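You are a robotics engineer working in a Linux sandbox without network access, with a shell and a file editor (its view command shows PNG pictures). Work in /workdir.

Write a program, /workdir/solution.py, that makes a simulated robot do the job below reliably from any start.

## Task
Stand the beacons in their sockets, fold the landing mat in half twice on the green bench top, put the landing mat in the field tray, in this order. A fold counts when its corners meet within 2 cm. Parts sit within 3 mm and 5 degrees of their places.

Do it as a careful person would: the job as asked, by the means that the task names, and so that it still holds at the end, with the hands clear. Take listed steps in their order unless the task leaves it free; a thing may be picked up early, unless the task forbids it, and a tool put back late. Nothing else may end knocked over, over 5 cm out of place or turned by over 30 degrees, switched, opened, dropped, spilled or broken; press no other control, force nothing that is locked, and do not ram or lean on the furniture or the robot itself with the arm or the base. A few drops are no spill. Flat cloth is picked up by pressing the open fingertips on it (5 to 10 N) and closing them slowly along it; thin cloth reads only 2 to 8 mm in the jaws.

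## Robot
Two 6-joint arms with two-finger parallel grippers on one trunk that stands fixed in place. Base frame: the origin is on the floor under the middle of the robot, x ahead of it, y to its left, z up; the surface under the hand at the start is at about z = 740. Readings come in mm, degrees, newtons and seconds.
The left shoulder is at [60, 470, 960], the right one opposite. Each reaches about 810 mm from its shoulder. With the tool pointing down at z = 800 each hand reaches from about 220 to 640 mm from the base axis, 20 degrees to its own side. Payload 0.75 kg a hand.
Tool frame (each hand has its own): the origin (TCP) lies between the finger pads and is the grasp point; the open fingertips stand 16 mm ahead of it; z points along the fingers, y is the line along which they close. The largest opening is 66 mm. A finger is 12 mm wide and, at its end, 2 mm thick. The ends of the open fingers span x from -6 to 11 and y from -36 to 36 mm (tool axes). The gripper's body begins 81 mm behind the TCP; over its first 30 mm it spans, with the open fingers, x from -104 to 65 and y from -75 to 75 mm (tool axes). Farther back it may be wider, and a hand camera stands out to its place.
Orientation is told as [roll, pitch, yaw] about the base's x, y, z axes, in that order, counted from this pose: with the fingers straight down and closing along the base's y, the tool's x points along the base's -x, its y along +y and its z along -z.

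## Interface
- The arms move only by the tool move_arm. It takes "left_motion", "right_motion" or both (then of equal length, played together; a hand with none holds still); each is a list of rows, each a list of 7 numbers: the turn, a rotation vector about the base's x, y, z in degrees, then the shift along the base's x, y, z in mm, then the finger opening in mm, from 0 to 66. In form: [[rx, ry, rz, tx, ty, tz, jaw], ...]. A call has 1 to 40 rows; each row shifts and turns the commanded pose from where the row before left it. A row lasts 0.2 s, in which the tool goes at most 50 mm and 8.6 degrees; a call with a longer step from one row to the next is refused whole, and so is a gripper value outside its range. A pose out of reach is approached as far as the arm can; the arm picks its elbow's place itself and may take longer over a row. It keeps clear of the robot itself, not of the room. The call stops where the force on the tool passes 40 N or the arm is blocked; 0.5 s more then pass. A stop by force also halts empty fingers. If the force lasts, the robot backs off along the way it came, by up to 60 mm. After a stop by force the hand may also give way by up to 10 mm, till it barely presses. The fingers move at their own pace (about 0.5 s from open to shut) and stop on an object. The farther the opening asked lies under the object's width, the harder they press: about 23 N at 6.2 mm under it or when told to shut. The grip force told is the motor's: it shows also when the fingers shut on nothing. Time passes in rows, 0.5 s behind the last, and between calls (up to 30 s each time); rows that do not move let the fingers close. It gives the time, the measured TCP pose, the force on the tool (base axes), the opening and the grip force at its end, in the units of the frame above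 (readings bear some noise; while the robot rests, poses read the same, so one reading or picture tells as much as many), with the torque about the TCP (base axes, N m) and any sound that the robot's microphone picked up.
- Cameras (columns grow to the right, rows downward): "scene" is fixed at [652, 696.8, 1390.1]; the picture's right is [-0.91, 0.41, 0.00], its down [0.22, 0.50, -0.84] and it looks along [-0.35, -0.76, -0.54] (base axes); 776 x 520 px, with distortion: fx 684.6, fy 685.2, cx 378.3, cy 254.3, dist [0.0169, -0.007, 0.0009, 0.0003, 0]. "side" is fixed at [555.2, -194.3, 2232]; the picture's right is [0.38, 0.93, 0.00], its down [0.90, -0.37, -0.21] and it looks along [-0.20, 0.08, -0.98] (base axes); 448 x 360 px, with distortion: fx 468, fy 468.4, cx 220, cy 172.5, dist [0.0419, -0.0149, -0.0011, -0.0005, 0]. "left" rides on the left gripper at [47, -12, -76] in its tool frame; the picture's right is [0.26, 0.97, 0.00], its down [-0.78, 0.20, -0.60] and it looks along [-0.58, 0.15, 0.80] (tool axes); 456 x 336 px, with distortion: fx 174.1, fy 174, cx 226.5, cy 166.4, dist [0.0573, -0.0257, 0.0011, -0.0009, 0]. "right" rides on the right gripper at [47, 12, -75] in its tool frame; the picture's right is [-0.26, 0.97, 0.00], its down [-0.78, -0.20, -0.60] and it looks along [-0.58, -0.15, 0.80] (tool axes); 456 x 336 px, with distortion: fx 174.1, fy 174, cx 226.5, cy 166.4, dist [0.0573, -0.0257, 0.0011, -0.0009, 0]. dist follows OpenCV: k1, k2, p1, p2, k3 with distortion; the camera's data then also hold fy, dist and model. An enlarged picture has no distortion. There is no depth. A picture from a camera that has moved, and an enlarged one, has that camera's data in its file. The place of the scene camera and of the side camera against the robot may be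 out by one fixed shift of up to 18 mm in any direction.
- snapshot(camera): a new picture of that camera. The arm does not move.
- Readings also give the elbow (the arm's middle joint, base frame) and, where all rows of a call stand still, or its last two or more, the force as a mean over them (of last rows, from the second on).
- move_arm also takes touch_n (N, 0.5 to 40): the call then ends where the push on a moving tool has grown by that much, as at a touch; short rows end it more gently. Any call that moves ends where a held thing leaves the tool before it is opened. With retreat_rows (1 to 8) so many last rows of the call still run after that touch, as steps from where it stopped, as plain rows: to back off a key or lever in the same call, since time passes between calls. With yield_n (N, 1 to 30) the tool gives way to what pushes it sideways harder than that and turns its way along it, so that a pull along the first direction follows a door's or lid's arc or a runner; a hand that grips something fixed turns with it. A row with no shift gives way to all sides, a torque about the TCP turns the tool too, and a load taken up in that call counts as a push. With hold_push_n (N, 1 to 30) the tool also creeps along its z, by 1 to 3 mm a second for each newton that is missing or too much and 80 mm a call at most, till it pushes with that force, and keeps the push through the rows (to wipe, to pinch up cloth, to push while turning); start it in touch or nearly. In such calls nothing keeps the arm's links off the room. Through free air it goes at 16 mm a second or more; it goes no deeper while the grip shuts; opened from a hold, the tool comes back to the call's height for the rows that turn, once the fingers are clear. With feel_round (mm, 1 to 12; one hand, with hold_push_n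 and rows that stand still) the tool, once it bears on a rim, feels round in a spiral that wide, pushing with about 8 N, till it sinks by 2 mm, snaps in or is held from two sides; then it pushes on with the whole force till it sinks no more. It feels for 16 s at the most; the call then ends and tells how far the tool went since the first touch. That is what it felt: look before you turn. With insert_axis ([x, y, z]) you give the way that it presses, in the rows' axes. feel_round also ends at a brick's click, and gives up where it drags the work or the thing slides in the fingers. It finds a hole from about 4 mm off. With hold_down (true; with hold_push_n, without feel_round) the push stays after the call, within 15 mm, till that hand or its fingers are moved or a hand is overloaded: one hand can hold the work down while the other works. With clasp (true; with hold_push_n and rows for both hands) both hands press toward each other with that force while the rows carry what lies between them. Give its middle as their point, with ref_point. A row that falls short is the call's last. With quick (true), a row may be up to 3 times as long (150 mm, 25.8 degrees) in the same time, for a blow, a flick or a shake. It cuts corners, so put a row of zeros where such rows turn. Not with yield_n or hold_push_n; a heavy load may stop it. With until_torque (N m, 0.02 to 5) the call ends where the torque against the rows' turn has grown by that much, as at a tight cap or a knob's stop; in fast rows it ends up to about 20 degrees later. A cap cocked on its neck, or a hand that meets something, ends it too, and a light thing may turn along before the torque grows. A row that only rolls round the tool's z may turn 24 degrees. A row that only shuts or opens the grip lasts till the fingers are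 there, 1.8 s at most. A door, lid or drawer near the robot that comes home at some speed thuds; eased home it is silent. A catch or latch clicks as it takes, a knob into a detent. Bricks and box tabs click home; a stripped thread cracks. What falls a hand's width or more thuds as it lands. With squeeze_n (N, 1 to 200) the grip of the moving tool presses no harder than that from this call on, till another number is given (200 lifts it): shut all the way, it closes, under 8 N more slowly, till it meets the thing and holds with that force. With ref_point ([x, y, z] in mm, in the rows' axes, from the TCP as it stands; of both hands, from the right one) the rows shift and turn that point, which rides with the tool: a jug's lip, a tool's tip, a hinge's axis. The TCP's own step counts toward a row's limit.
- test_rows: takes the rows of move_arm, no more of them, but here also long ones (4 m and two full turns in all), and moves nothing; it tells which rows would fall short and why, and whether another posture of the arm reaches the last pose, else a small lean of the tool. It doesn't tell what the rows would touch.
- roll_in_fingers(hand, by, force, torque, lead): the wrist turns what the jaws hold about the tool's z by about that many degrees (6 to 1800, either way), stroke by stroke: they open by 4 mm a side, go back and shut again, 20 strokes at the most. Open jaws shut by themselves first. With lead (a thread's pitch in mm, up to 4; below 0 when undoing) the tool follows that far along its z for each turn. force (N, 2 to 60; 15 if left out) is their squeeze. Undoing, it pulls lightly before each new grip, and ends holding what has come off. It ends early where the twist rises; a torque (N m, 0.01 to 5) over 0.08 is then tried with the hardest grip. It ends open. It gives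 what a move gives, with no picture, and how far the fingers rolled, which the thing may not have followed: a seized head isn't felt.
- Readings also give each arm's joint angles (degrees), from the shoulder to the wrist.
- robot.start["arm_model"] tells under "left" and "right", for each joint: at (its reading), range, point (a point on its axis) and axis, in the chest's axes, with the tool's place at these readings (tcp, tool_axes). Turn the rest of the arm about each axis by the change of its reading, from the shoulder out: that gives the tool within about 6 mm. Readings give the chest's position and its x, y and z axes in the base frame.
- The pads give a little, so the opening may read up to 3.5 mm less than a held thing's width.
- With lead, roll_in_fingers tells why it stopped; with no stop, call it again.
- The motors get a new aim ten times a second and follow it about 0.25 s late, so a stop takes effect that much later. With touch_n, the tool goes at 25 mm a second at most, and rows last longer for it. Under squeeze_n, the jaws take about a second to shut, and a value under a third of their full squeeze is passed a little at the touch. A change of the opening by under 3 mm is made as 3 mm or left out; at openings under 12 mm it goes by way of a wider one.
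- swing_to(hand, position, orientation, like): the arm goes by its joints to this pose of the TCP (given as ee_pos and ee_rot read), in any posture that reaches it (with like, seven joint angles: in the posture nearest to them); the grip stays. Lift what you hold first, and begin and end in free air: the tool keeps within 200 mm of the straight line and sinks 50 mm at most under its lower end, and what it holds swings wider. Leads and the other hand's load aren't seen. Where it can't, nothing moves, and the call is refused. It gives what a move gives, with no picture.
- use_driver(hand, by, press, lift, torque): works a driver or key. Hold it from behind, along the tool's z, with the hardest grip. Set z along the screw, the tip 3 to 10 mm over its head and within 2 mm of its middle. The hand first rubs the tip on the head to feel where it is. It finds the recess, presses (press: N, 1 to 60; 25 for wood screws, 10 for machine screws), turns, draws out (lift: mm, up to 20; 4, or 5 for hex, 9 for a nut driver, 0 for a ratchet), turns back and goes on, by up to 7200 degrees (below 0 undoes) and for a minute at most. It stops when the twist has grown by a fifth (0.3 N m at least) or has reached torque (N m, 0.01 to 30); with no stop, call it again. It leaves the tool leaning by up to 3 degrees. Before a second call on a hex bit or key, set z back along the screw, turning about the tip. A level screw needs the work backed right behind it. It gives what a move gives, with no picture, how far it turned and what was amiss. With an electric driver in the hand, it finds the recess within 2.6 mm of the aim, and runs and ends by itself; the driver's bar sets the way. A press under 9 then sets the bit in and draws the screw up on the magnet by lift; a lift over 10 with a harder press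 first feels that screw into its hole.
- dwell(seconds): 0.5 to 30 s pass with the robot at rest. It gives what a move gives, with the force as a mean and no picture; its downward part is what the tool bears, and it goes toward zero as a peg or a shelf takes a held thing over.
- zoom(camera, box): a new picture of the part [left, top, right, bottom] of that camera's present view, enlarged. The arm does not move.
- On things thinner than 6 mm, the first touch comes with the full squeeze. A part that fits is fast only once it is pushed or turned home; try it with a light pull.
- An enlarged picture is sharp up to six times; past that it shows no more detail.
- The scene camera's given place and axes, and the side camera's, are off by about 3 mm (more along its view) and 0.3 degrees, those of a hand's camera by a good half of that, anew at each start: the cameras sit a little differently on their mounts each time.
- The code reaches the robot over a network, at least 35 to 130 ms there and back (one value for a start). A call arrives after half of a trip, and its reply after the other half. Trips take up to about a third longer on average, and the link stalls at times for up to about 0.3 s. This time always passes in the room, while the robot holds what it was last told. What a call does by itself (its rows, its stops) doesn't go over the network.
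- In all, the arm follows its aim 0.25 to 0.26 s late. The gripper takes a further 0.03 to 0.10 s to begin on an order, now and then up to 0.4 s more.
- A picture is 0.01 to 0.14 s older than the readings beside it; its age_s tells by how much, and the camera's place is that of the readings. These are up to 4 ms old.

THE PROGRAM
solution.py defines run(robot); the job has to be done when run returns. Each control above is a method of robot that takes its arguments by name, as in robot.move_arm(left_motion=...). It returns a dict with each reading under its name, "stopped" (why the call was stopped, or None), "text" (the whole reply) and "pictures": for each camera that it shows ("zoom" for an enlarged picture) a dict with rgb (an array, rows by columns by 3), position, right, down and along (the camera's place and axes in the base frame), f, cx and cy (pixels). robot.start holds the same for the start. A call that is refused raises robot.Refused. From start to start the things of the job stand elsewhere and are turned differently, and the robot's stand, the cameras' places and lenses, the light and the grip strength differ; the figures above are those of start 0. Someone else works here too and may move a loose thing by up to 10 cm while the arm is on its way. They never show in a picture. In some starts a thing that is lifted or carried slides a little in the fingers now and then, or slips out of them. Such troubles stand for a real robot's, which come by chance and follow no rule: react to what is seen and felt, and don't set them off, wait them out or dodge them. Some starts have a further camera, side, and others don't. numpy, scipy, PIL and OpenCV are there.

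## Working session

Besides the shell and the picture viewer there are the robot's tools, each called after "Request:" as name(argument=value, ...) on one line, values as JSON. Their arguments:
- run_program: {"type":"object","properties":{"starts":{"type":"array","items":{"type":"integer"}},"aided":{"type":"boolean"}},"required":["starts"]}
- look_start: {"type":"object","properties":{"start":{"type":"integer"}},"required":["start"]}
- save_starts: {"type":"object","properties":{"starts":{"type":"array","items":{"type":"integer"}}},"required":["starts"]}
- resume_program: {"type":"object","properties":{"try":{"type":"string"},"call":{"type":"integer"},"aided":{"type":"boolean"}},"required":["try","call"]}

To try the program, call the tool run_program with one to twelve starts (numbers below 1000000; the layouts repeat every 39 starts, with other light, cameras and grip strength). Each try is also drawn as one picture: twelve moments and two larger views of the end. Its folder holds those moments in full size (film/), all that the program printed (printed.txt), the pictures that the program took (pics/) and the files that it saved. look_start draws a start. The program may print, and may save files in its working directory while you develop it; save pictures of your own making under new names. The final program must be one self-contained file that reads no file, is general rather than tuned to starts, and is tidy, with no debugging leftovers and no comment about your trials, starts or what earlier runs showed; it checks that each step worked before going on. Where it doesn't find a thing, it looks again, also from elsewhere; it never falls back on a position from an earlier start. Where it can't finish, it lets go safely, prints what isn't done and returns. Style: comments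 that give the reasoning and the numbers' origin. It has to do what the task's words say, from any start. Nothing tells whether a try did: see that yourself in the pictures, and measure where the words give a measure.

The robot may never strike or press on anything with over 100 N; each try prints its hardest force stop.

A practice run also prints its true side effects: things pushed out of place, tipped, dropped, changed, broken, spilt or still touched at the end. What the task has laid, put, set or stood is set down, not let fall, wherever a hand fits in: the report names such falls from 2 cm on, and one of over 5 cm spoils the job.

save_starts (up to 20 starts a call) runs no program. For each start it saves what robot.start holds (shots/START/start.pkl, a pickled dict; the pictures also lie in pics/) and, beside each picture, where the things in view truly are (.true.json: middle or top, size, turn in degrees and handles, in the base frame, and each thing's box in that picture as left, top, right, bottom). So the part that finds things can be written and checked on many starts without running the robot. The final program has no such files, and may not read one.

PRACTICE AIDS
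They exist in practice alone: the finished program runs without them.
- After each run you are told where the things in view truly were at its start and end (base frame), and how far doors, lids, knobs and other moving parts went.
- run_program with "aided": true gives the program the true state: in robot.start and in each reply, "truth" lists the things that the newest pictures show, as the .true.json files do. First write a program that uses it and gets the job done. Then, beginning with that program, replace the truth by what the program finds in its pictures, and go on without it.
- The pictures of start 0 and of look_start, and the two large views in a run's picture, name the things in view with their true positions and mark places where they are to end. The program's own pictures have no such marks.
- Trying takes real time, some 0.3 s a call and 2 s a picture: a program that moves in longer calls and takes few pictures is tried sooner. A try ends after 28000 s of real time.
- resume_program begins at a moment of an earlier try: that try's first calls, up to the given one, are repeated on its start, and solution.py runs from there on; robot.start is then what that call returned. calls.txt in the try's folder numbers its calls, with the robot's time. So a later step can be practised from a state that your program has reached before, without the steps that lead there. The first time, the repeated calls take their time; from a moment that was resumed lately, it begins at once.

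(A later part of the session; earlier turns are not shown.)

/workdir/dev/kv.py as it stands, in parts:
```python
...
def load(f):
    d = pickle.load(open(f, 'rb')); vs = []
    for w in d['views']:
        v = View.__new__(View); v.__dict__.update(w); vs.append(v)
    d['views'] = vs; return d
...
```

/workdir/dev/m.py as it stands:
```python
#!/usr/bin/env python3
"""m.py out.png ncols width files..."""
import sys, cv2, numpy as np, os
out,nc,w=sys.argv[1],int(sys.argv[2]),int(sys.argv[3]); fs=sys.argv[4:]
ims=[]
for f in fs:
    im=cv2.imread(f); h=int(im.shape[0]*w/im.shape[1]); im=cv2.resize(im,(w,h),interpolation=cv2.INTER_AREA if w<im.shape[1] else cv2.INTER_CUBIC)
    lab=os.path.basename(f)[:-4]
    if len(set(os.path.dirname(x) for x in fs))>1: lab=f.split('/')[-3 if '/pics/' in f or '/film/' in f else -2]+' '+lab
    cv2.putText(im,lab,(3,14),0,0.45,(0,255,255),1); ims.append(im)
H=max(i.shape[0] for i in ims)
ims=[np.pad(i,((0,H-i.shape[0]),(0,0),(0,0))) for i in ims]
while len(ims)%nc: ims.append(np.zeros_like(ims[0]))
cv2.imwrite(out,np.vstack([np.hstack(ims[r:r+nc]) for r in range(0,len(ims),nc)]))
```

View /workdir/view/b.png

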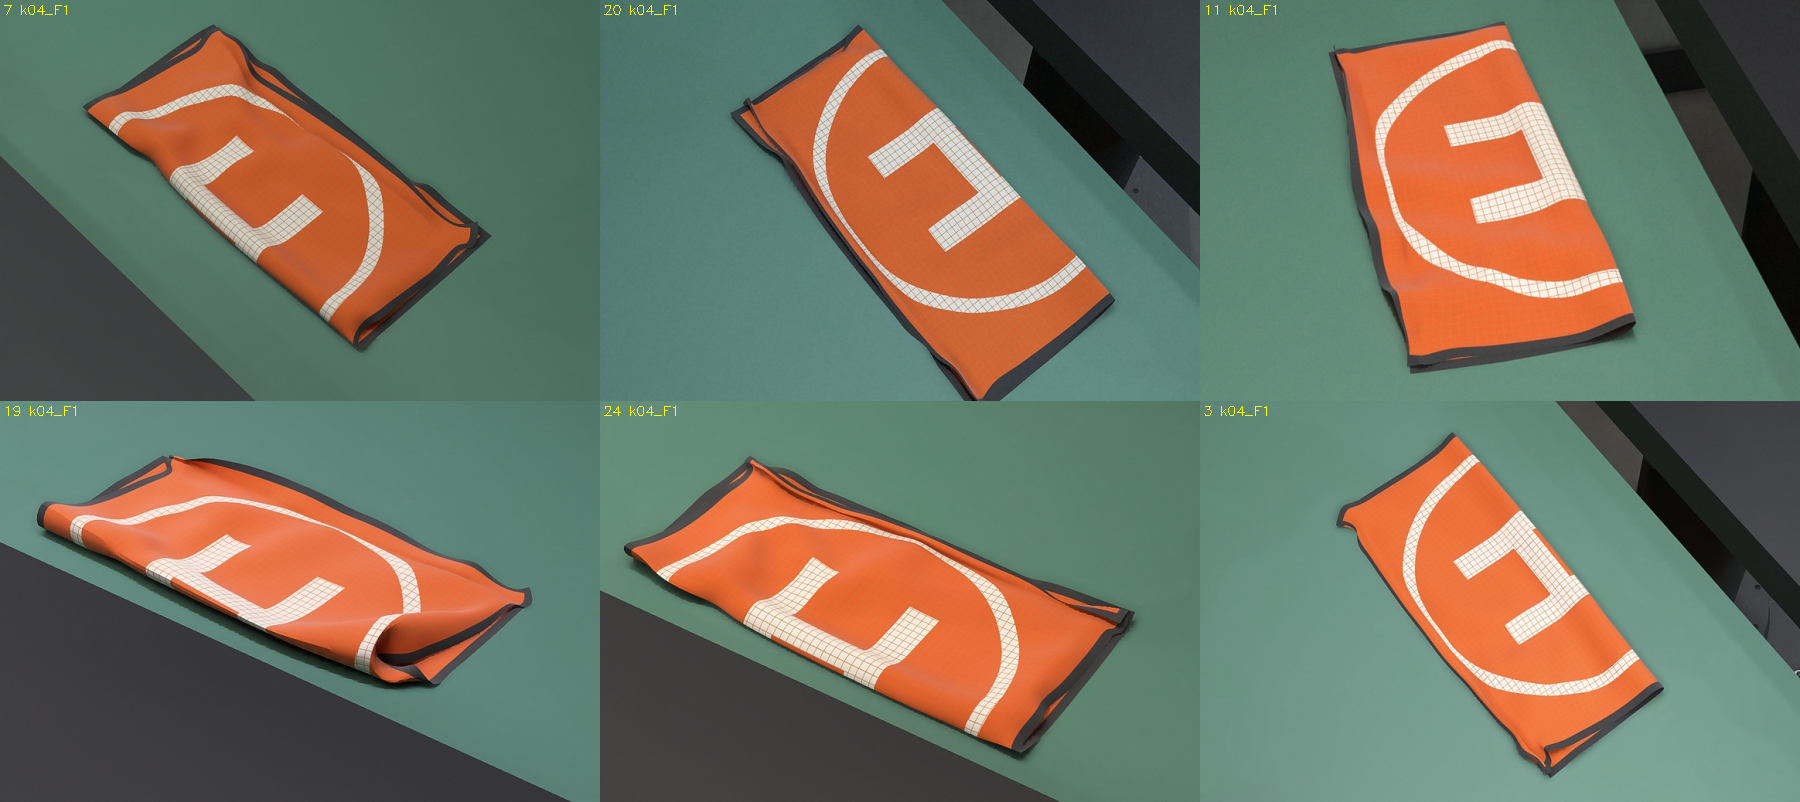

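View /workdir/view/a.png

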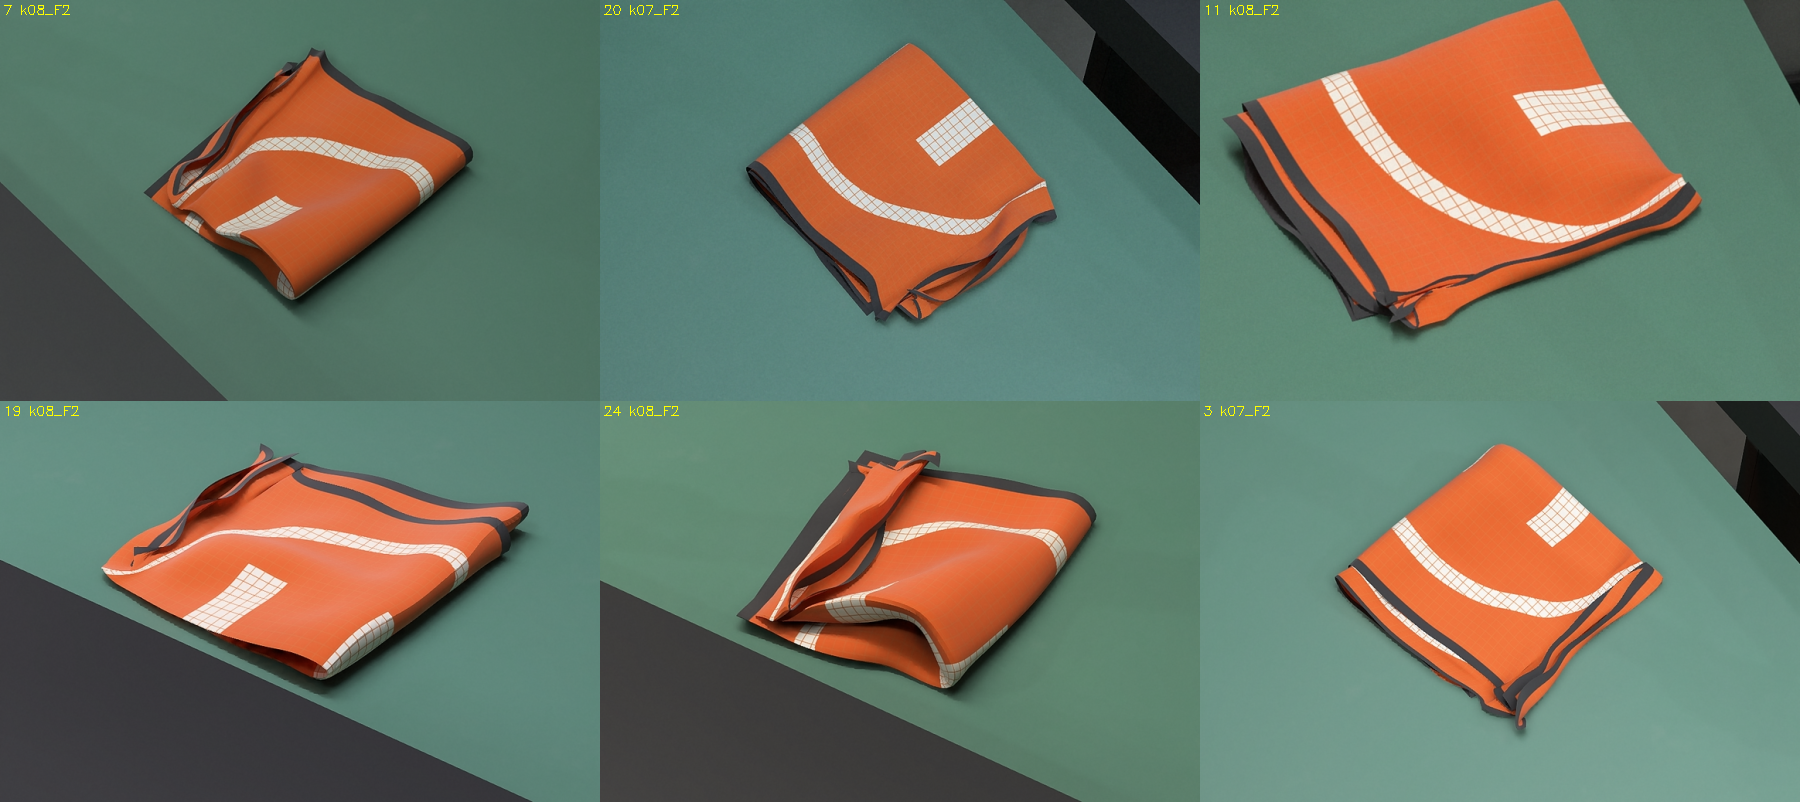

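```bash
cd /workdir; cat src/55_iron.py | head -100; for s in 1 17 3 6 7 20 11 14 16 19 24 33; do echo "== $s"; grep -E "^(VAR|FOLD1|F2=|F2a=|IN=|LET|  (EASED))" runs/035_start$s/log.txt | cut -c1-170 | tail -n +3; done
```

```text
# ---------------------------------------------------------------- smoothing a laid edge

def bench_clearance(pose):
    return (pose.p + HAND @ pose.R.T)[:, 2].min() - BENCH


def tipped(toward, angle):
    """The turn that tips an upright hand's body that way, about its fingertips."""
    return turn(angle * at_height(left_of(toward), 0))


class Stroke(NamedTuple):
    """A pinch leaves the cloth that it took up rucked, and springs back by chance. Stroking the
    ruck out, while the other hand pins the layers by the crease, gives a known length again.
    The stroke runs `out` to a corner, `depth` from the crease; `inward` points off the side edge."""
    side: str
    corner: np.ndarray
    out: np.ndarray
    inward: np.ndarray
    depth: float
    bite: float
    lane: float = 12.0
    pin_lane: float = 18.0

    @property
    def other(self):
        return SIDES[self.side == "left"]

    @property
    def pin(self):
        return at_height(self.corner - (self.depth - 26) * self.out + self.pin_lane * self.inward, BENCH)

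    def point(self, beyond):
        """The place on the stroke's line that far beyond the corner."""
        end = self.corner + self.lane * self.inward
        return at_height(end + beyond * unit(end - self.pin[:2]), BENCH)

    def attitudes(self):
        """The margin (mm) and the axes of the stroking and of the pinning hand that keep both
        within reach and clear of each other, the bench and the stand, with little lean."""
        def margin(side, poses):
            return min(min(reach_to_spare(side, pose) - 12, stand_clearance(pose) - 8, bench_clearance(pose) - 10) for pose in poses)

        ends = self.point(-self.bite - 24), self.point(24)
        heading = max((heading_of(self.out) + a for a in (-90, 90)), key=lambda h: way(h) @ (ends[0] - SHOULDER[self.side])[:2])
        strokes = [(0.1 * abs(roll - 12) + 0.1 * abs(lean), tipped(self.out, roll) @ tool_axes(heading, lean))
                   for roll in range(0, 29, 7) for lean in range(-10, 31, 8)]
        home = heading_of(SHOULDER[self.other] - self.pin)
        pins = [(0.1 * tilt + 0.01 * abs(yaw), tipped(way(home + swing), tilt) @ tool_axes(home + 180 + yaw))
                for tilt in range(4, 45, 8) for swing in range(-60, 61, 30) for yaw in range(-60, 61, 30)]
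        strokes = [(min(margin(self.side, [tips_at(p, R) for p in ends]), 4), cost, R) for cost, R in strokes]
        pins = [(min(margin(self.other, [tips_at(self.pin, R)]), 4), cost, R) for cost, R in pins]
        best = -np.inf, None, None, None
        for (m, cost, R), (n, more, S) in sorted(itertools.product(strokes, pins), key=lambda c: c[0][1] + c[1][1] - 2 * min(c[0][0], c[1][0])):
            if 2 * min(m, n) - cost - more < best[0]:
                break
            least = min(m, n, gap_between(tips_at(ends[0], R), tips_at(self.pin, S)) - 18)
            best = max(best, (2 * least - cost - more, least, R, S), key=lambda b: b[0])
        return best[1:]

    def within_reach(self):
        """The same stroke, with the pin as near to the side edge as the other hand can get."""
        for pin_lane in np.arange(max(self.lane, 16.0), 100, 12):
            stroke = self._replace(pin_lane=pin_lane)
            if stroke.attitudes()[0] > -3:
                break
        return stroke


def smooth(rig, room, stroke):
    side, other = stroke.side, stroke.other
    stroke = stroke.within_reach()
    margin, R, S = stroke.attitudes()
    rig.rise(SIDES, 70)
    rig.go_apart({side: tips_at(stroke.point(-stroke.bite - 10) + 75 * UP, R), other: tips_at(stroke.pin + 75 * UP, S)},
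                 jaws=dict.fromkeys(SIDES, 0))
    rig.hand_view(other, room.marks)
    tip = corner_near(rig.hand_view(side, room.marks)[0], stroke.corner, stroke.out - stroke.inward, 30)
    stroke = stroke if tip is None else stroke._replace(corner=tip)
    say('STROKE', side, 'margin %.0f' % margin, 'pin lane', stroke.pin_lane, 'corner', rnd(stroke.corner), tip is not None, 'tilts', rnd([R[:2, 2] * -57, S[:2, 2] * -57]))  #DEV
    start = stroke.point(-stroke.bite - 24)
    for height in (35, 14):
        rig.go({side: tips_at(start + height * UP, R), other: tips_at(stroke.pin + height * UP, S)}, step=20.0)
    rig.hold_still([other], 13, hold_push_n=10, hold_down=True, insert_axis=DOWN)
    for again in range(DEV['passes']):
        if again:
            for height in (35, 14):
                rig.go({side: tips_at(start + height * UP, R)}, step=20.0)
        rig.hold_still([side], 12, hold_push_n=DEV['push'], insert_axis=DOWN)
        if not again: brief(rig, 'PINNED', side)  #DEV
        shift = (stroke.point(24) - rig.tips(side)) * [1, 1, 0]
        rig.go({side: rig.pose(side).shifted(shift)}, step=8.0, hold_push_n=DEV['push'], insert_axis=DOWN)
        rig.rise([side], 35, 20.0)
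        brief(rig, 'STROKED', side)  #DEV
    rig.rise(SIDES, 70, 20.0)
== 1
FOLD1 err [10, -8, 2] [-5, 15, 8] open 0.38
  EASED [[-4, 229, 2], [17, -1, 26], [22, -2, 18], [-8, 229, 0]] tips [478, -52, 18] spread 234
LET [[488, 33, 1], [488, -3, 11], [494, -12, 17], [484, 30, 0]] tips [[337, 0, 68], [471, 12, 72]] far 46 open 0.17
F2a= [[5, -3, 0], [-23, 9, 7], [6, 8, 12], [11, -15, 2]] at [435, 122] spread 42 flat 42 open 0.13
F2= [[3, 0, 1], [-21, 8, 11], [5, 7, 11], [13, -16, 2]] at [434, 122] spread 43 flat 42 open 0.13
IN= [[18, 25, 6], [-42, 0, 11], [-3, -17, 15], [27, -8, 23]] at [509, -389] spread 70 flat 69 open 0.14
== 17
FOLD1 err [-5, -36, 6] [-26, -19, 2] open 0.34
  EASED [[-10, 255, 12], [-5, -3, 21], [17, -3, 21], [-2, 283, 4]] tips [496, -113, 20] spread 287
LET [[449, 48, 1], [501, 41, 7], [523, 42, 0], [452, 69, 5]] tips [[349, 70, 60], [499, 60, 70]] far 76 open 0.17
F2a= [[-26, -25, 4], [23, 14, 0], [35, 39, 2], [-33, -27, 0]] at [460, 130] spread 95 flat 95 open 0.15
F2= [[-26, -25, 4], [23, 14, 0], [35, 39, 2], [-33, -27, 0]] at [460, 130] spread 95 flat 95 open 0.15
== 3
FOLD1 err [-18, 0, 0] [-11, 11, -1] open 0.39
  EASED [[142, 192, 1], [2, -7, 11], [-5, -35, 6], [158, 188, 0]] tips [451, -46, 17] spread 276
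LET [[485, 54, 1], [447, -4, 4], [389, -66, 23], [492, 54, 0]] tips [[340, 100, 59], [462, 31, 63]] far 159 open 0.17
F2a= [[-28, 45, 0], [1, -15, 2], [31, -37, 27], [-4, 7, 0]] at [494, 143] spread 103 flat 100 open 0.13
F2= [[-28, 45, 0], [1, -15, 3], [29, -37, 28], [-3, 8, 0]] at [494, 143] spread 104 flat 100 open 0.13
== 6
FOLD1 err [-41, -7, 9] [-8, -5, 12] open 0.4
  EASED [[-70, 252, 8], [6, -2, 25], [14, 0, 17], [-23, 254, 0]] tips [495, -79, 13] spread 266
LET [[387, 40, 4], [486, 52, 22], [489, 60, 3], [431, 49, 0]] tips [[333, 42, 67], [474, 62, 66]] far 59 open 0.19
F2a= [[-48, -44, 0], [17, 42, 0], [49, 30, 0], [-18, -29, 0]] at [419, 115] spread 121 flat 121 open 0.17
F2= [[-48, -44, 1], [17, 42, 0], [49, 30, 0], [-18, -29, 0]] at [419, 115] spread 121 flat 121 open 0.17
== 7
FOLD1 err [-26, -13, 9] [-1, 5, 1] open 0.44
== 20
FOLD1 err [-29, -17, 8] [-16, 17, 3] open 0.4
  EASED [[-77, 249, 10], [-11, -4, 24], [-2, -37, 0], [-43, 260, 0]] tips [506, -86, 20] spread 300
LET [[401, 61, 13], [470, 36, 6], [466, -89, 21], [430, 78, 2]] tips [[347, 35, 66], [474, 58, 64]] far 172 open 0.19
F2a= [[-41, 38, 14], [28, 12, 6], [24, -104, 4], [-11, 55, 2]] at [441, 23] spread 163 flat 163 open 0.18
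F2= [[-23, 63, 0], [30, 2, 7], [-18, -96, 7], [10, 31, 0]] at [427, 72] spread 159 flat 159 open 0.16
== 11
FOLD1 err [-25, -4, 1] [-9, -9, 10] open 0.43
  EASED [[86, 245, 3], [16, -8, 27], [19, -8, 13], [110, 249, 0]] tips [483, -44, 15] spread 275
LET [[529, 58, 2], [533, 33, 12], [539, 25, 8], [545, 67, 6]] tips [[400, 72, 71], [527, 34, 69]] far 42 open 0.19
F2a= [[-11, 6, 1], [-1, 1, 11], [10, -15, 8], [1, 7, 0]] at [552, 177] spread 30 flat 30 open 0.15
F2= [[-10, 5, 1], [0, 1, 11], [10, -13, 9], [1, 6, 0]] at [554, 178] spread 29 flat 28 open 0.14
== 14
FOLD1 err [-22, -27, 13] [-38, -17, 1] open 0.32
  EASED [[14, 227, 16], [-1, -10, 8], [27, -21, 0], [37, 248, 2]] tips [466, -92, 16] spread 269
LET [[466, 42, 3], [458, -2, 4], [379, -108, 0], [483, 58, 7]] tips [[330, 48, 70], [467, 32, 69]] far 196 open 0.16
F2a= [[-41, 23, 2], [-3, 4, 3], [55, -61, 0], [-11, 35, 0]] at [440, 126] spread 128 flat 128 open 0.11
F2= [[-41, 25, 2], [-3, 2, 2], [56, -64, 0], [-13, 36, 0]] at [440, 125] spread 132 flat 132 open 0.11
== 16
FOLD1 err [-27, -12, 2] [2, -6, 11] open 0.42
  EASED [[-34, 257, 9], [20, -4, 15], [16, -4, 16], [-3, 259, 4]] tips [482, -80, 15] spread 266
LET [[454, 54, 9], [479, -8, 12], [475, 0, 12], [482, 53, 4]] tips [[315, 9, 69], [461, 8, 69]] far 53 open 0.19
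F2a= [[-33, -5, 6], [12, 2, 18], [16, -1, 11], [5, 4, 0]] at [413, 148] spread 49 flat 49 open 0.14
F2= [[-33, -5, 6], [11, 2, 16], [17, -1, 10], [5, 3, 0]] at [413, 149] spread 50 flat 50 open 0.14
IN= [[-8, 45, 16], [-33, -36, 16], [-31, -36, 11], [73, 28, 4]] at [401, -372] spread 125 flat 124 open 0.16
== 19
FOLD1 err [-29, -8, 2] [-24, -8, 5] open 0.4
  EASED [[-30, 250, 3], [3, -1, 21], [26, -6, 20], [7, 250, 0]] tips [479, -90, 18] spread 262
LET [[445, 47, 4], [467, -8, 12], [492, -7, 6], [482, 45, 0]] tips [[318, -3, 69], [465, -6, 70]] far 53 open 0.19
F2a= [[-47, -8, 3], [2, -1, 6], [31, 10, 5], [14, -1, 0]] at [428, 140] spread 80 flat 80 open 0.14
F2= [[-46, -8, 3], [3, -1, 7], [30, 10, 5], [14, -1, 0]] at [428, 140] spread 79 flat 79 open 0.14
IN= [[6, 16, 7], [-78, 4, 4], [17, 4, 11], [54, -23, 22]] at [473, -403] spread 135 flat 134 open 0.15
== 24
FOLD1 err [2, -5, 4] [-2, 9, 9] open 0.38
  EASED [[42, 199, 4], [36, -13, 18], [40, -12, 7], [40, 202, 0]] tips [461, -30, 19] spread 216
LET [[492, 24, 2], [486, -38, 12], [493, -41, 6], [493, 12, 1]] tips [[340, -22, 65], [453, -18, 70]] far 53 open 0.16
F2a= [[-16, 31, 12], [-3, -2, 9], [7, -4, 5], [11, -24, 0]] at [466, 111] spread 63 flat 62 open 0.12
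F2= [[-15, 31, 12], [-3, -2, 9], [6, -4, 4], [11, -24, 0]] at [466, 111] spread 63 flat 62 open 0.12
IN= [[35, 34, 5], [-43, -19, 17], [-43, -14, 13], [52, 0, 6]] at [460, -422] spread 98 flat 97 open 0.13
== 33
FOLD1 err [-28, -21, 7] [-20, -13, 6] open 0.35
```

```bash
cd /workdir; cat > dev/g1.py <<'E'
import sys,glob,pickle,numpy as np
run=sys.argv[1]
def r(v): return np.round(v).astype(int).tolist()
for s in [1,17,3,6,7,20,11,14,16,19,24,33]:
    fs=sorted(glob.glob(f'runs/{run}_start{s}/k*.pkl'))
    if not fs: continue
    print('==',s,[l.strip() for l in open(f'runs/{run}_start{s}/log.txt') if l.startswith('VAR')][0])
    ref=None; fold=0
    for f in fs:
        d=pickle.load(open(f,'rb')); t=d['own']; tag=f.split('_')[-1][:-4]
        if tag=='BEFORE':
            fold+=1; ref={k:v-[0,0,740] for k,v in d['tips'].items()}
        if tag in('BEFORE','WIPED','F1','F2'):
            z=[1,1,0]
            if fold==1: print('  ',tag.ljust(6),'L c0',r(t[0]-ref['left']*z),'c3',r(t[3]-ref['left']*z),' R c1',r(t[1]-ref['right']*z),'c2',r(t[2]-ref['right']*z),'tipz',r([d['tips'][k][2]-740 for k in ref]))
            else: print('  ',tag.ljust(6),r(t-ref['right']*z),'tip',r(d['tips']['right']-[0,0,740]-ref['right']*z))
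E
python3 dev/g1.py 030
```

```text
== 17 VAR inset 13.0 low 4 jaws2 66.0 second (6, 22, 54) over 58
   BEFORE L c0 [3, 12, 10] c3 [20, 16, 1]  R c1 [4, -7, 6] c2 [24, -16, 0] tipz [4, 3]
   WIPED  L c0 [19, 17, 2] c3 [19, 18, 0]  R c1 [48, 5, 5] c2 [27, -15, 0] tipz [4, 3]
   F1     L c0 [18, 17, 1] c3 [19, 18, 0]  R c1 [40, 0, 11] c2 [27, -15, 0] tipz [311, 314]
   BEFORE [[18, 26, 2], [18, -6, 25], [6, -3, 7], [15, 23, 0]] tip [0, 0, 4]
   WIPED  [[22, 61, 3], [14, 37, 30], [2, 45, 14], [16, 54, 0]] tip [-2, 55, 9]
   F2     [[19, 62, 2], [26, 78, 1], [9, 58, 15], [17, 55, 0]] tip [-162, -653, 323]
== 3 VAR inset 13.0 low 9 jaws2 66.0 second (9, 3, 0) over 44
   BEFORE L c0 [0, 10, 14] c3 [9, 15, 0]  R c1 [-3, -3, 13] c2 [13, -11, 0] tipz [8, 8]
   WIPED  L c0 [9, 13, 6] c3 [6, 17, 0]  R c1 [28, 1, 10] c2 [18, -10, 0] tipz [7, 7]
   F1     L c0 [9, 13, 6] c3 [6, 17, 0]  R c1 [27, 2, 6] c2 [18, -10, 0] tipz [312, 314]
   BEFORE [[13, 1, 0], [17, -14, 32], [8, -1, 15], [15, -1, 0]] tip [0, 0, 9]
   F2     [[15, 1, 1], [-1, 41, 9], [0, 16, 15], [15, -1, 0]] tip [-186, -694, 329]
== 6 VAR inset 13.0 low 4 jaws2 56.0 second (11, 14, 40) over 44
   BEFORE L c0 [1, 6, 13] c3 [13, 25, 4]  R c1 [2, -20, 18] c2 [26, -17, 7] tipz [3, 3]
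   WIPED  L c0 [10, 16, 2] c3 [11, 27, 0]  R c1 [22, -17, 12] c2 [27, -17, 11] tipz [3, 2]
   F1     L c0 [8, 19, 2] c3 [10, 28, 0]  R c1 [21, -17, 12] c2 [26, -17, 11] tipz [315, 311]
   BEFORE [[-47, 39, 6], [-6, -6, 22], [13, -3, 17], [-40, 41, 0]] tip [0, 0, 13]
   WIPED  [[-46, 49, 5], [-6, 23, 10], [6, 22, 11], [-36, 47, 0]] tip [-3, 41, 17]
   F2     [[-47, 51, 0], [-8, 31, 4], [6, 24, 9], [-36, 48, 0]] tip [-183, -646, 326]
== 7 VAR inset 13.0 low 9 jaws2 56.0 second (6, 22, 54) over 58
   BEFORE L c0 [2, 12, 18] c3 [12, 29, 0]  R c1 [2, 4, 27] c2 [17, -20, 0] tipz [10, 9]
   WIPED  L c0 [12, 16, 6] c3 [12, 28, 0]  R c1 [17, -3, 5] c2 [17, -20, 0] tipz [8, 9]
   F1     L c0 [11, 17, 7] c3 [13, 28, 0]  R c1 [17, -4, 5] c2 [17, -20, 0] tipz [315, 318]
   BEFORE [[15, 19, 1], [7, -4, 17], [18, -3, 11], [19, 22, 0]] tip [0, 0, 7]
   WIPED  [[15, 19, 1], [4, 6, 17], [11, 13, 19], [19, 22, 0]] tip [0, 7, 7]
   F2     [[15, 17, 1], [3, 20, 3], [16, 20, 8], [19, 20, 0]] tip [-168, -654, 327]
== 20 VAR inset 13.0 low 4 jaws2 56.0 second (9, 3, 0) over 58
   BEFORE L c0 [1, 7, 10] c3 [14, 16, 0]  R c1 [-2, -16, 15] c2 [20, -19, 5] tipz [3, 3]
   WIPED  L c0 [8, 13, 11] c3 [15, 18, 0]  R c1 [1, -19, 12] c2 [20, -19, 5] tipz [3, 4]
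   F1     L c0 [8, 13, 11] c3 [15, 18, 0]  R c1 [2, -19, 12] c2 [20, -19, 6] tipz [313, 318]
   BEFORE [[12, 2, 2], [-3, -1, 8], [10, 0, 8], [16, 2, 0]] tip [0, 0, 8]
   F2     [[11, -3, 1], [-9, 9, 16], [10, 10, 11], [16, -3, 0]] tip [-187, -710, 299]
== 11 VAR inset 9.0 low 9 jaws2 66.0 second (11, 14, 40) over 44
   BEFORE L c0 [1, 2, 13] c3 [9, 9, 0]  R c1 [-2, -12, 8] c2 [16, -18, 0] tipz [9, 9]
   WIPED  L c0 [8, 9, 2] c3 [6, 14, 0]  R c1 [11, -13, 13] c2 [16, -19, 0] tipz [6, 9]
   F1     L c0 [7, 9, 1] c3 [6, 14, 0]  R c1 [11, -13, 13] c2 [16, -19, 0] tipz [314, 316]
   BEFORE [[17, 12, 1], [13, -4, 18], [9, 1, 5], [19, 13, 0]] tip [0, 0, 7]
   WIPED  [[18, 12, 1], [11, 3, 21], [8, -1, 14], [20, 13, 0]] tip [3, 4, 10]
   F2     [[19, 12, 1], [8, 26, 9], [7, 13, 15], [21, 13, 0]] tip [-164, -670, 326]
== 14 VAR inset 9.0 low 4 jaws2 66.0 second (6, 22, 54) over 44
   BEFORE L c0 [-2, 5, 7] c3 [18, 12, 0]  R c1 [1, -3, 8] c2 [20, -14, 3] tipz [5, 3]
   WIPED  L c0 [34, 5, 0] c3 [17, 13, 0]  R c1 [45, 2, 9] c2 [24, -14, 0] tipz [3, 3]
   F1     L c0 [34, 6, 0] c3 [17, 13, 0]  R c1 [39, 1, 8] c2 [24, -14, 0] tipz [310, 318]
   BEFORE [[11, 30, 0], [-3, -10, 25], [-26, -26, 2], [2, 27, 0]] tip [0, 0, 4]
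   WIPED  [[13, 29, 0], [-4, 0, 27], [-18, -21, 2], [2, 25, 0]] tip [0, 6, 8]
   F2     [[13, 29, 0], [-6, 27, 16], [-18, -21, 2], [1, 25, 0]] tip [-141, -671, 328]
== 16 VAR inset 9.0 low 9 jaws2 66.0 second (9, 3, 0) over 58
   BEFORE L c0 [0, 2, 13] c3 [12, 14, 1]  R c1 [3, -7, 26] c2 [15, -14, 0] tipz [8, 8]
   WIPED  L c0 [2, 4, 8] c3 [12, 15, 0]  R c1 [42, 2, 12] c2 [16, -14, 0] tipz [9, 7]
   F1     L c0 [7, 5, 4] c3 [12, 15, 0]  R c1 [35, -6, 11] c2 [15, -14, 0] tipz [304, 314]
   BEFORE [[29, -12, 4], [8, -12, 23], [-43, -91, 29], [19, 3, 0]] tip [0, 0, 9]
   F2     [[25, -14, 4], [10, 30, 5], [-34, -94, 25], [17, -3, 0]] tip [-125, -681, 328]
== 19 VAR inset 9.0 low 4 jaws2 56.0 second (11, 14, 40) over 58
   BEFORE L c0 [1, 4, 5] c3 [16, 9, 0]  R c1 [0, 4, 24] c2 [19, -7, 0] tipz [4, 4]
   WIPED  L c0 [15, 1, 8] c3 [17, 9, 5]  R c1 [33, 2, 2] c2 [21, -7, 0] tipz [1, 3]
   F1     L c0 [15, 1, 8] c3 [17, 9, 5]  R c1 [33, 2, 2] c2 [21, -7, 0] tipz [311, 318]
   BEFORE [[7, 8, 1], [17, -9, 14], [9, -2, 3], [17, 11, 0]] tip [0, 0, 0]
   WIPED  [[10, 17, 8], [15, 26, 41], [14, 35, 26], [19, 12, 0]] tip [7, 41, 22]
   F2     [[12, 18, 1], [24, 63, 4], [24, 34, 8], [20, 13, 0]] tip [-172, -669, 330]
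== 24 VAR inset 9.0 low 9 jaws2 56.0 second (6, 22, 54) over 44
   BEFORE L c0 [1, 6, 10] c3 [12, 13, 0]  R c1 [2, -7, 11] c2 [16, -17, 5] tipz [8, 10]
   WIPED  L c0 [10, 10, 7] c3 [11, 15, 0]  R c1 [-2, -14, 10] c2 [15, -18, 9] tipz [8, 6]
   F1     L c0 [9, 11, 7] c3 [11, 15, 0]  R c1 [-2, -14, 10] c2 [15, -18, 9] tipz [311, 317]
   BEFORE [[4, 30, 0], [3, -19, 24], [12, -3, 2], [17, 27, 0]] tip [0, 0, 2]
   WIPED  [[4, 29, 0], [1, -14, 32], [14, 1, 5], [17, 26, 0]] tip [2, 8, 8]
   F2     [[3, 28, 0], [7, -31, 20], [19, -12, 5], [17, 25, 0]] tip [-150, -683, 326]
== 33 VAR inset 9.0 low 4 jaws2 56.0 second (9, 3, 0) over 44
   BEFORE L c0 [1, 4, 4] c3 [14, 17, 0]  R c1 [-1, -3, 27] c2 [21, -13, 0] tipz [4, 4]
   WIPED  L c0 [21, 4, 4] c3 [15, 17, 0]  R c1 [44, -6, 3] c2 [21, -13, 0] tipz [4, 3]
   F1     L c0 [17, 4, 4] c3 [15, 17, 0]  R c1 [43, -7, 5] c2 [21, -13, 0] tipz [308, 315]
   BEFORE [[14, -8, 5], [3, -6, 21], [-9, -2, 6], [18, 2, 0]] tip [0, 0, 8]
   F2     [[13, -7, 5], [-12, 53, 0], [-10, 1, 6], [18, 2, 0]] tip [-116, -705, 331]
```

```bash
cd /workdir; grep -n "back" dev/old_60.py dev/old_60_027.py | head -30; for s in 7 20 11; do grep -E "BEACONS done" runs/030_start$s/log.txt; grep -E "^ [0-9]+ t=|^(LAID|F1|DRAWN|F2=|IN=)" runs/030_start$s/log.txt | grep -B1 -E "^(LAID|F1|DRAWN|F2=|IN=)" | grep -v "^--" | cut -c1-14 | tr '\n' ' '; echo; done; tail -3 runs/030_start7/calls.txt; grep -A14 "^BEFORE" runs/030_start7/log.txt | cut -c1-230
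```

```text
dev/old_60.py:94:        def over(back, height, tilt=0.0):
dev/old_60.py:98:            return {side: reaching(side, at_height(targets[side] - out * (insets[side] + extra) * along - (back + release['flop']) * ahead, BENCH + height),
dev/old_60.py:125:        elif kind in ('fore', 'back'):
dev/old_60_027.py:90:        def over(back, height):
dev/old_60_027.py:94:                                                   + (back - DEV['beyond'][side]) * left_of(along), BENCH + height),
dev/old_60_027.py:115:        back = at_height(left_of(unit(targets["left"] - targets["right"])), 0)
dev/old_60_027.py:116:        rig.go({side: rig.pose(side).shifted(36 * back) for side in SIDES}, step=9.0)
BEACONS done 96.6
 133 t=141 l [ LAID [[215, 24  155 t=160 l [ F1 [[447, 231,  184 t=194 l [ DRAWN [[420, 6  203 t=214 l [ F2= [[2, -2, 1  230 t=246 r [ IN= [[4, -2, 5 
BEACONS done 102.2
 144 t=139 l [ LAID [[205, 24  167 t=157 l [ F1 [[432, 236,  195 t=184 l [ DRAWN [[427, 8  212 t=202 r [ F2= [[4, -6, 1  239 t=235 r [ IN= [[-8, -4,  
BEACONS done 93.2
 134 t=134 l [ LAID [[206, 24  157 t=152 l [ F1 [[458, 231,  188 t=183 l [ DRAWN [[425, 6  206 t=200 l [ F2= [[5, -4, 1  234 t=232 r [ IN= [[-6, 11,  
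232 246.2 s zoom
233 246.4 s zoom
234 246.5 s zoom
BEFORE [[438, 226, 18], [442, -84, 27], [457, -108, 0], [448, 243, 0]] tips [[436, 214, 10], [440, -88, 9]] far 350 open 0.45
  aim [[447, 231], [451, -105]]
 150 t=151 l [435.9,214.0,764.7] [0.2,-0.0,-89.7] F[-6,4,3] o9.3 g0 | r [441.2,-86.5,765.3] [-0.6,-0.4,90.8] F[-1,0,2] o9.2 g0   
 151 t=152 l [471.0,214.2,764.3] [0.2,-0.2,-89.3] F[-10,6,2] o9.3 g0 | r [472.6,-86.7,764.9] [0.2,-0.1,90.3] F[-11,-8,1] o9.2 g0   
  TRUE mat [[448, 230, 746], [458, -90, 745], [458, -107, 740], [448, 242, 740]] top 762.0 open 0.45
WIPED [[448, 230, 6], [457, -91, 5], [457, -108, 0], [448, 242, 0]] tips [[471, 214, 8], [473, -87, 9]] far 349 open 0.45
 153 t=154 l [468.7,216.3,827.2] [-1.7,0.8,-89.3] F[-2,1,-4] o9.3 g0 | r [470.9,-88.9,820.7] [2.0,1.5,90.5] F[-1,-1,-4] o9.2 g0   
 154 t=155 l [472.9,214.6,845.1] [-0.1,-0.3,-89.3] F[-2,2,-5] o9.3 g0 | r [475.3,-85.7,848.2] [0.1,-0.2,90.6] F[6,5,-3] o9.2 g0   
 155 t=160 l [241.1,617.4,1070.8] [1.6,-5.0,-0.1] F[-5,-4,-5] o9.3 g0 | r [238.1,-618.1,1074.3] [-0.4,-3.4,-0.1] F[-4,2,-5] o9.2 g0   
  TRUE mat [[447, 231, 747], [458, -91, 745], [458, -107, 740], [449, 242, 740]] top 760.0 open 0.45
mat [[458, -99], [449, 240], [287, 242], [296, -108]] area 0.44 True
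F1 [[447, 231, 7], [457, -92, 5], [457, -108, 0], [449, 242, 0]] tips [[243, 618, 315], [239, -618, 318]] far 349 open 0.45
FOLD1 err [-2, -11, 7] [0, 16, 5] open 0.45
F2 holds [[311, -108], [443, -99]] [36, 0] gap 46 spare [7, 55] stand 15
 160 t=164 l [300.1,36.0,878.6] [5.6,-35.6,-2.3] F[-2,10,1] o9.3 g0 | r [440.4,-190.2,885.4] [2.4,-0.0,1.3] F[-7,-5,0] o9.2 g0   
--
BEFORE [[424, 60, 1], [416, 37, 17], [427, 38, 11], [428, 63, 0]] tips [[286, 35, 12], [409, 42, 7]] far 27 open 0.19
  aim [[421, 62]]
 197 t=205 l [276.4,35.0,762.8] [0.2,-36.0,1.7] F[4,-3,3] o10.2 g0 | r [409.7,37.4,763.5] [16.9,-0.6,1.4] F[5,6,0] o9.9 g0   
  TEXT 6 rows: left hand out of reach, approached as far as the arm can: row 1 (row 1: the arm would meet the robot's body; short by 6.0 mm and 0.0 degrees) / left joints allow a turn about the tool's z of: [0.0, -30.0] / right jo
 198 t=206 l [276.4,37.6,760.3] [-0.1,-36.0,2.1] F[4,-7,1] o10.2 g0 | r [409.3,43.6,762.1] [19.1,-0.7,1.2] F[2,2,2] o9.9 g0   
  TRUE mat [[425, 61, 741], [414, 48, 757], [421, 55, 759], [429, 64, 740]] top 780.0 open 0.19
WIPED [[424, 60, 1], [413, 47, 17], [420, 54, 19], [428, 63, 0]] tips [[286, 38, 7], [409, 49, 7]] far 22 open 0.19
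  TEXT 5 rows: left hand out of reach, approached as far as the arm can: row 1 (row 1: the arm would meet the robot's body; short by 15.0 mm and 0.0 degrees) / left joints allow a turn about the tool's z of: [0.0, -30.0] / right j
 200 t=207 l [276.3,37.9,760.2] [-0.1,-36.0,2.1] F[4,-8,-1] o10.2 g0 | r [406.2,40.7,760.4] [18.2,0.2,1.3] F[2,2,-3] o9.9 g0   
 201 t=209 l [272.2,43.0,826.1] [3.0,-35.3,-0.2] F[1,2,-5] o10.2 g0 | r [409.7,43.1,833.3] [18.0,0.1,1.1] F[0,0,-5] o9.9 g0   
 202 t=210 l [274.5,36.5,842.6] [0.5,-35.9,1.2] F[0,2,-6] o10.2 g0   
 203 t=214 l [238.9,615.1,1068.3] [-3.5,-0.1,-0.6] F[-2,-1,-6] o10.2 g0 | r [241.0,-613.7,1083.3] [3.1,-2.1,0.4] F[-5,2,-4] o9.9 g0   
  TRUE mat [[425, 59, 741], [413, 62, 743], [426, 62, 748], [429, 62, 740]] top 780.0 open 0.19
mat [[431, -79], [425, 63], [271, 56], [266, -75]] area 0.18 True
F2 [[424, 58, 1], [412, 61, 3], [425, 61, 8], [428, 61, 0]] tips [[239, 614, 312], [242, -613, 327]] far 8 open 0.19
```

```bash
cd /workdir; sed -n 85,125p dev/old_60.py; cat dev/e23.py; cat build.py
```

```text
                  step=48.0 if lay == 'fast' else 25.0)
        dev_state(self.rig, 'LAID', (350, -160), (560, 340))  #DEV

    # ---- folding

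    def fold_over(self, targets, insets, span, radius, axes, release):
        """Lay the held corners on `targets`, along an arc about the crease that is to form."""
        rig = self.rig

        def over(back, height, tilt=0.0):
            along = unit(targets["left"] - targets["right"])
            ahead = -left_of(along)
            extra = max(0.0, norm(targets["left"] - targets["right"]) - sum(insets.values()) - span) / 2
            return {side: reaching(side, at_height(targets[side] - out * (insets[side] + extra) * along - (back + release['flop']) * ahead, BENCH + height),
                                   turn(-tilt * at_height(along, 0)) @ axes(side, along), release['sideways'] and side == 'right')
                    for side, out in OUTWARD.items()}

        def arc(angle, tilt=0.0):
            forward, height = (radius - 14) * way(angle)
            return over(radius - forward - release['flop'], height, tilt)

        for angles, reach in (((100, 80), 80), ((50,), 45)):
            self.move([arc(angle) for angle in angles], step=25.0)
            along = unit(targets["left"] - targets["right"])
            for side, out in OUTWARD.items():
                view = rig.hand_view(side)[0]
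                tip = corner_near(view, targets[side], out * along - left_of(along), reach)
                targets[side] = targets[side] if tip is None else tip
                say('AIM', side, tip is not None, rnd(targets[side]), 'nearest true', rnd(min(own()[:, :2] - targets[side], key=norm)))  #DEV
        tilt = release.get('tilt', 0)
        self.move([arc(28, tilt / 2), over(5, 32, tilt)], step=18.0)
        self.move([over(0, release['h'] + 8, tilt)])
        rig.settle(over(0, release['h'], tilt), within=2.5, degrees=2, tries=2)
        self.check(SIDES)
        ahead = at_height(-left_of(unit(targets["left"] - targets["right"])), 0)
        DEV['tips'] = {s: rig.tips(s) for s in SIDES}; dev_state(rig, 'BEFORE', hands=SIDES); say('  aim', rnd(list(targets.values())), 'insets', rnd(list(insets.values())))  #DEV
        kind = release['kind']
        if kind == 'axis':
            rig.set_jaws(dict.fromkeys(SIDES, 12))
            rig.go({side: rig.pose(side).shifted(-55 * rig.pose(side).R[:, 2]) for side in SIDES}, step=12.0)
        elif kind in ('fore', 'back'):
STARTS = [1, 17, 3, 6, 7, 20, 11, 14, 16, 19, 24, 33]
def run(robot):
    try: job(robot)
    except Trouble as t: say('GAVE UP', t); print('GAVE UP', t)
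STOWS = dict(a=(0.5, [(0, 230, 24), (0, 150, 56), (0, 50, 56), (0, -92, 24)]),
             d=(0.75, [(20, 230, 24), (24, 150, 56), (32, 50, 56), (45, -92, 24)]),
             c=(0.12, [(0, 230, 24, 10), (0, 150, 50, 10), (-25, 50, 50, 0), (-72, -98, 24, -10)]),
             h=(0.5, [(0, 230, 24), (0, 160, 105), (0, 60, 105), (0, -92, 24)]))
def job(robot):
    n = STARTS.index(which(robot)); DEV['quiet'] = True
    DEV['jaws2'] = 56.0; DEV['push'] = (2.0, 5.0)[n % 2]; DEV['lane'] = (9.0, 18.0)[n // 2 % 2]; DEV['wipe'] = (25, 25, 0)[n // 4]; DEV['passes'] = 2
    kind = 'dcadchdcadch'[n]; DEV['stow'] = STOWS[kind]
    say('VAR push', DEV['push'], 'lane', DEV['lane'], 'wipe', DEV['wipe'], 'stow', kind)
    rig = Rig(robot); room = Room(rig); room.survey(); set_frame(room, room.look_at_mat())
    Beacons(rig, room).run(); say('BEACONS done', rig.readings['clock'])
    f = Folding(rig, room)
    f.fold_once()
    strip = f.look((200, -200), (600, 320)); t = own(); dev_state(rig, 'F1', (270, -140), (520, 280))
    say('FOLD1 err', rnd(t[0] - t[3]), rnd(t[1] - t[2]), 'open', opened())
    f.fold_again(strip)
    def look(tag, low=(200, -260), high=(560, 200)):
        packet = f.look(low, high); c = packet.outline.mean(0); dev_state(rig, tag, c - 125, c + 125); report(tag + '='); return packet
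    packet = look('F2')
    if spread(own()) > 90: raise Trouble('fold 2')
    f.stow(packet, way(90)); c = room.tray.middle; look('IN', c - 140, c + 140)
#!/usr/bin/env python3
"""build.py [final] [extra files]: joins src/ into solution.py"""
import sys, glob, re
final = 'final' in sys.argv
extra = [a for a in sys.argv[1:] if a.endswith('.py')]
out = ''
for f in sorted(glob.glob('/workdir/src/*.py')):
    if final and '_dev' in f: continue
    out += open(f).read()
for f in extra: out += '\n\n' + open(f).read()
if final: out = ''.join(l for l in out.splitlines(True) if '#DEV' not in l)
dest = '/workdir/dev/lib.py' if 'lib' in sys.argv else '/workdir/solution.py'
open(dest, 'w').write(out); compile(out, dest, 'exec'); print(dest, len(out.splitlines()), 'lines')
```

```bash
cd /workdir; for s in 1 17 3 6 7 20 11 14 16 19 24 33; do echo "== $s"; grep -m1 "TRUE mat" runs/035_start$s/log.txt; grep -m2 "  LEVEL" runs/035_start$s/log.txt | cut -c1-40; grep -m1 "^PINCH" runs/035_start$s/log.txt; grep -m1 "^LAID" runs/035_start$s/log.txt; done; python3 dev/m.py view/a.png 4 456 $(for s in 17 3 6 7 20 11 14 16; do ls runs/035_start$s/d*_edge.png | sed -n 2p; done)
```

```text
== 1
  TRUE mat [[301, 219, 740], [343, -115, 753], [621, 99, 741], [659, 259, 740]] top 774.0 open 0.81
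  LEVEL left z 0.3 off -0.7 [(3.0, 9), (
  LEVEL right z -2.6 off 3.4 [(3.1, 15),
PINCH [('left', 1.8, 21.0, 15, [322, 208, 758]), ('right', 1.8, 21.3, 14, [356, -93, 758])]
LAID [[266, 250, 111], [263, -116, 103], [525, -113, 0], [514, 218, 0]] tips [[261, 240, 105], [262, -96, 103]] far 330 open 0.73
== 17
  TRUE mat [[324, 262, 740], [314, -74, 753], [621, 95, 741], [683, 245, 740]] top 774.0 open 0.81
  LEVEL left z 1.6 off 3.0 [(2.9, 13), (
  LEVEL right z 0.2 off 0.7 [(2.5, 17), 
PINCH [('left', 1.5, 21.8, 16, [343, 251, 760]), ('right', 1.8, 22.1, 14, [326, -46, 759])]
LAID [[261, 252, 112], [264, -115, 102], [523, -111, 0], [518, 241, 0]] tips [[262, 241, 106], [261, -96, 102]] far 351 open 0.73
== 3
  TRUE mat [[249, 216, 740], [343, -113, 740], [581, 135, 741], [598, 306, 740]] top 777.0 open 0.84
  LEVEL left z 4.1 off 0.9 [(2.7, 22), (
  LEVEL right z 7.3 off 1.0 [(2.6, 8), (
PINCH [('left', 1.6, 19.9, 18, [274, 202, 760]), ('right', 1.6, 19.9, 13, [355, -103, 758])]
LAID [[263, 251, 115], [256, -102, 102], [525, -94, 0], [517, 253, 4]] tips [[261, 238, 104], [261, -96, 101]] far 347 open 0.73
== 6
  TRUE mat [[208, 274, 740], [273, -57, 751], [534, 176, 741], [562, 339, 740]] top 774.0 open 0.82
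  LEVEL left z 4.6 off -0.2 [(2.4, 24), 
  LEVEL right z 4.3 off 0.6 [(3.0, 13), 
PINCH [('left', 1.6, 18.7, 14, [291, 309, 758]), ('right', 1.6, 18.9, 13, [299, 12, 758])]
LAID [[263, 251, 108], [261, -110, 106], [516, -105, 0], [508, 229, 0]] tips [[261, 241, 106], [259, -97, 102]] far 334 open 0.68
== 7
  TRUE mat [[300, 297, 740], [312, -40, 753], [608, 149, 741], [660, 304, 740]] top 774.0 open 0.81
  LEVEL left z 3.0 off -2.2 [(2.5, 24), 
  LEVEL right z 4.0 off -0.0 [(3.3, 16),
PINCH [('left', 1.6, 19.8, 14, [323, 284, 760]), ('right', 1.6, 19.9, 16, [331, -18, 760])]
LAID [[265, 249, 119], [265, -114, 101], [530, -107, 0], [528, 237, 0]] tips [[262, 239, 107], [264, -98, 100]] far 343 open 0.72
== 20
  TRUE mat [[311, 267, 740], [294, -69, 752], [604, 93, 741], [670, 243, 740]] top 774.0 open 0.82
  LEVEL left z 5.5 off -2.2 [(2.8, 17), 
  LEVEL right z 1.9 off 2.0 [(3.1, 11), 
PINCH [('left', 1.9, 19.5, 13, [337, 246, 760]), ('right', 1.9, 19.4, 17, [318, -48, 760])]
LAID [[260, 243, 109], [264, -109, 102], [521, -110, 9], [521, 231, 0]] tips [[261, 239, 109], [263, -95, 101]] far 341 open 0.72
== 11
  TRUE mat [[281, 293, 740], [266, -44, 751], [574, 120, 741], [640, 271, 740]] top 775.0 open 0.82
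  LEVEL left z 3.1 off 1.3 [(3.0, 38), (
  LEVEL right z 3.6 off -0.3 [(2.3, 8), 
PINCH [('left', 1.7, 19.6, 16, [308, 279, 760]), ('right', 1.5, 19.6, 14, [284, -29, 758])]
LAID [[262, 245, 116], [263, -111, 115], [552, -93, 0], [535, 258, 1]] tips [[263, 239, 109], [264, -98, 100]] far 351 open 0.8
== 14
  TRUE mat [[307, 235, 740], [281, -102, 751], [596, 51, 741], [665, 204, 740]] top 774.0 open 0.82
  LEVEL left z 2.1 off -0.3 [(2.8, 16), 
  LEVEL right z 4.7 off 0.7 [(2.8, 8), (
PINCH [('left', 1.6, 17.4, 14, [327, 220, 759]), ('right', 1.6, 17.3, 15, [297, -83, 760])]
LAID [[261, 250, 109], [264, -114, 100], [536, -100, 0], [523, 251, 0]] tips [[262, 240, 107], [263, -97, 100]] far 351 open 0.75
== 16
  TRUE mat [[251, 296, 740], [327, -33, 752], [581, 209, 741], [603, 371, 740]] top 774.0 open 0.82
  LEVEL left z 2.8 off -1.1 [(2.7, 45), 
  LEVEL right z 2.7 off 1.1 [(2.4, 16), 
PINCH [('left', 1.6, 19.8, 14, [273, 284, 760]), ('right', 1.8, 20.0, 14, [339, -9, 760])]
LAID [[265, 251, 107], [268, -116, 105], [526, -105, 0], [516, 248, 0]] tips [[264, 241, 106], [263, -97, 101]] far 353 open 0.72
== 19
  TRUE mat [[282, 221, 740], [333, -113, 753], [604, 109, 741], [638, 269, 740]] top 774.0 open 0.81
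  LEVEL left z 4.1 off 2.1 [(2.7, 17), (
  LEVEL right z 4.1 off -1.2 [(2.4, 2), 
PINCH [('left', 1.8, 23.5, 17, [307, 214, 759]), ('right', 1.6, 22.9, 12, [343, -89, 758])]
LAID [[260, 249, 110], [260, -107, 100], [527, -105, 2], [521, 242, 0]] tips [[262, 237, 107], [261, -98, 101]] far 346 open 0.73
== 24
  TRUE mat [[341, 282, 740], [258, -44, 752], [594, 55, 741], [688, 189, 740]] top 774.0 open 0.81
  LEVEL left z -0.5 off 1.0 [(2.6, 4), (
  LEVEL right z 3.6 off -1.0 [(2.7, 23),
PINCH [('left', 1.8, 18.0, 14, [363, 260, 760]), ('right', 1.6, 19.6, 13, [280, -37, 760])]
LAID [[259, 247, 114], [264, -112, 99], [537, -97, 0], [522, 247, 0]] tips [[262, 241, 106], [263, -99, 99]] far 344 open 0.74
== 33
  TRUE mat [[268, 329, 740], [203, -2, 751], [533, 114, 741], [620, 254, 740]] top 774.0 open 0.81
  LEVEL left z 3.0 off 1.4 [(3.0, 8), (2
  LEVEL right z 3.9 off -0.1 [(2.6, 21),
PINCH [('left', 1.7, 18.9, 14, [319, 313, 759]), ('right', 1.7, 22.8, 13, [274, 10, 755])]
LAID [[260, 248, 106], [262, -118, 102], [524, -104, 0], [510, 236, 0]] tips [[264, 240, 105], [261, -98, 100]] far 340 open 0.71
```

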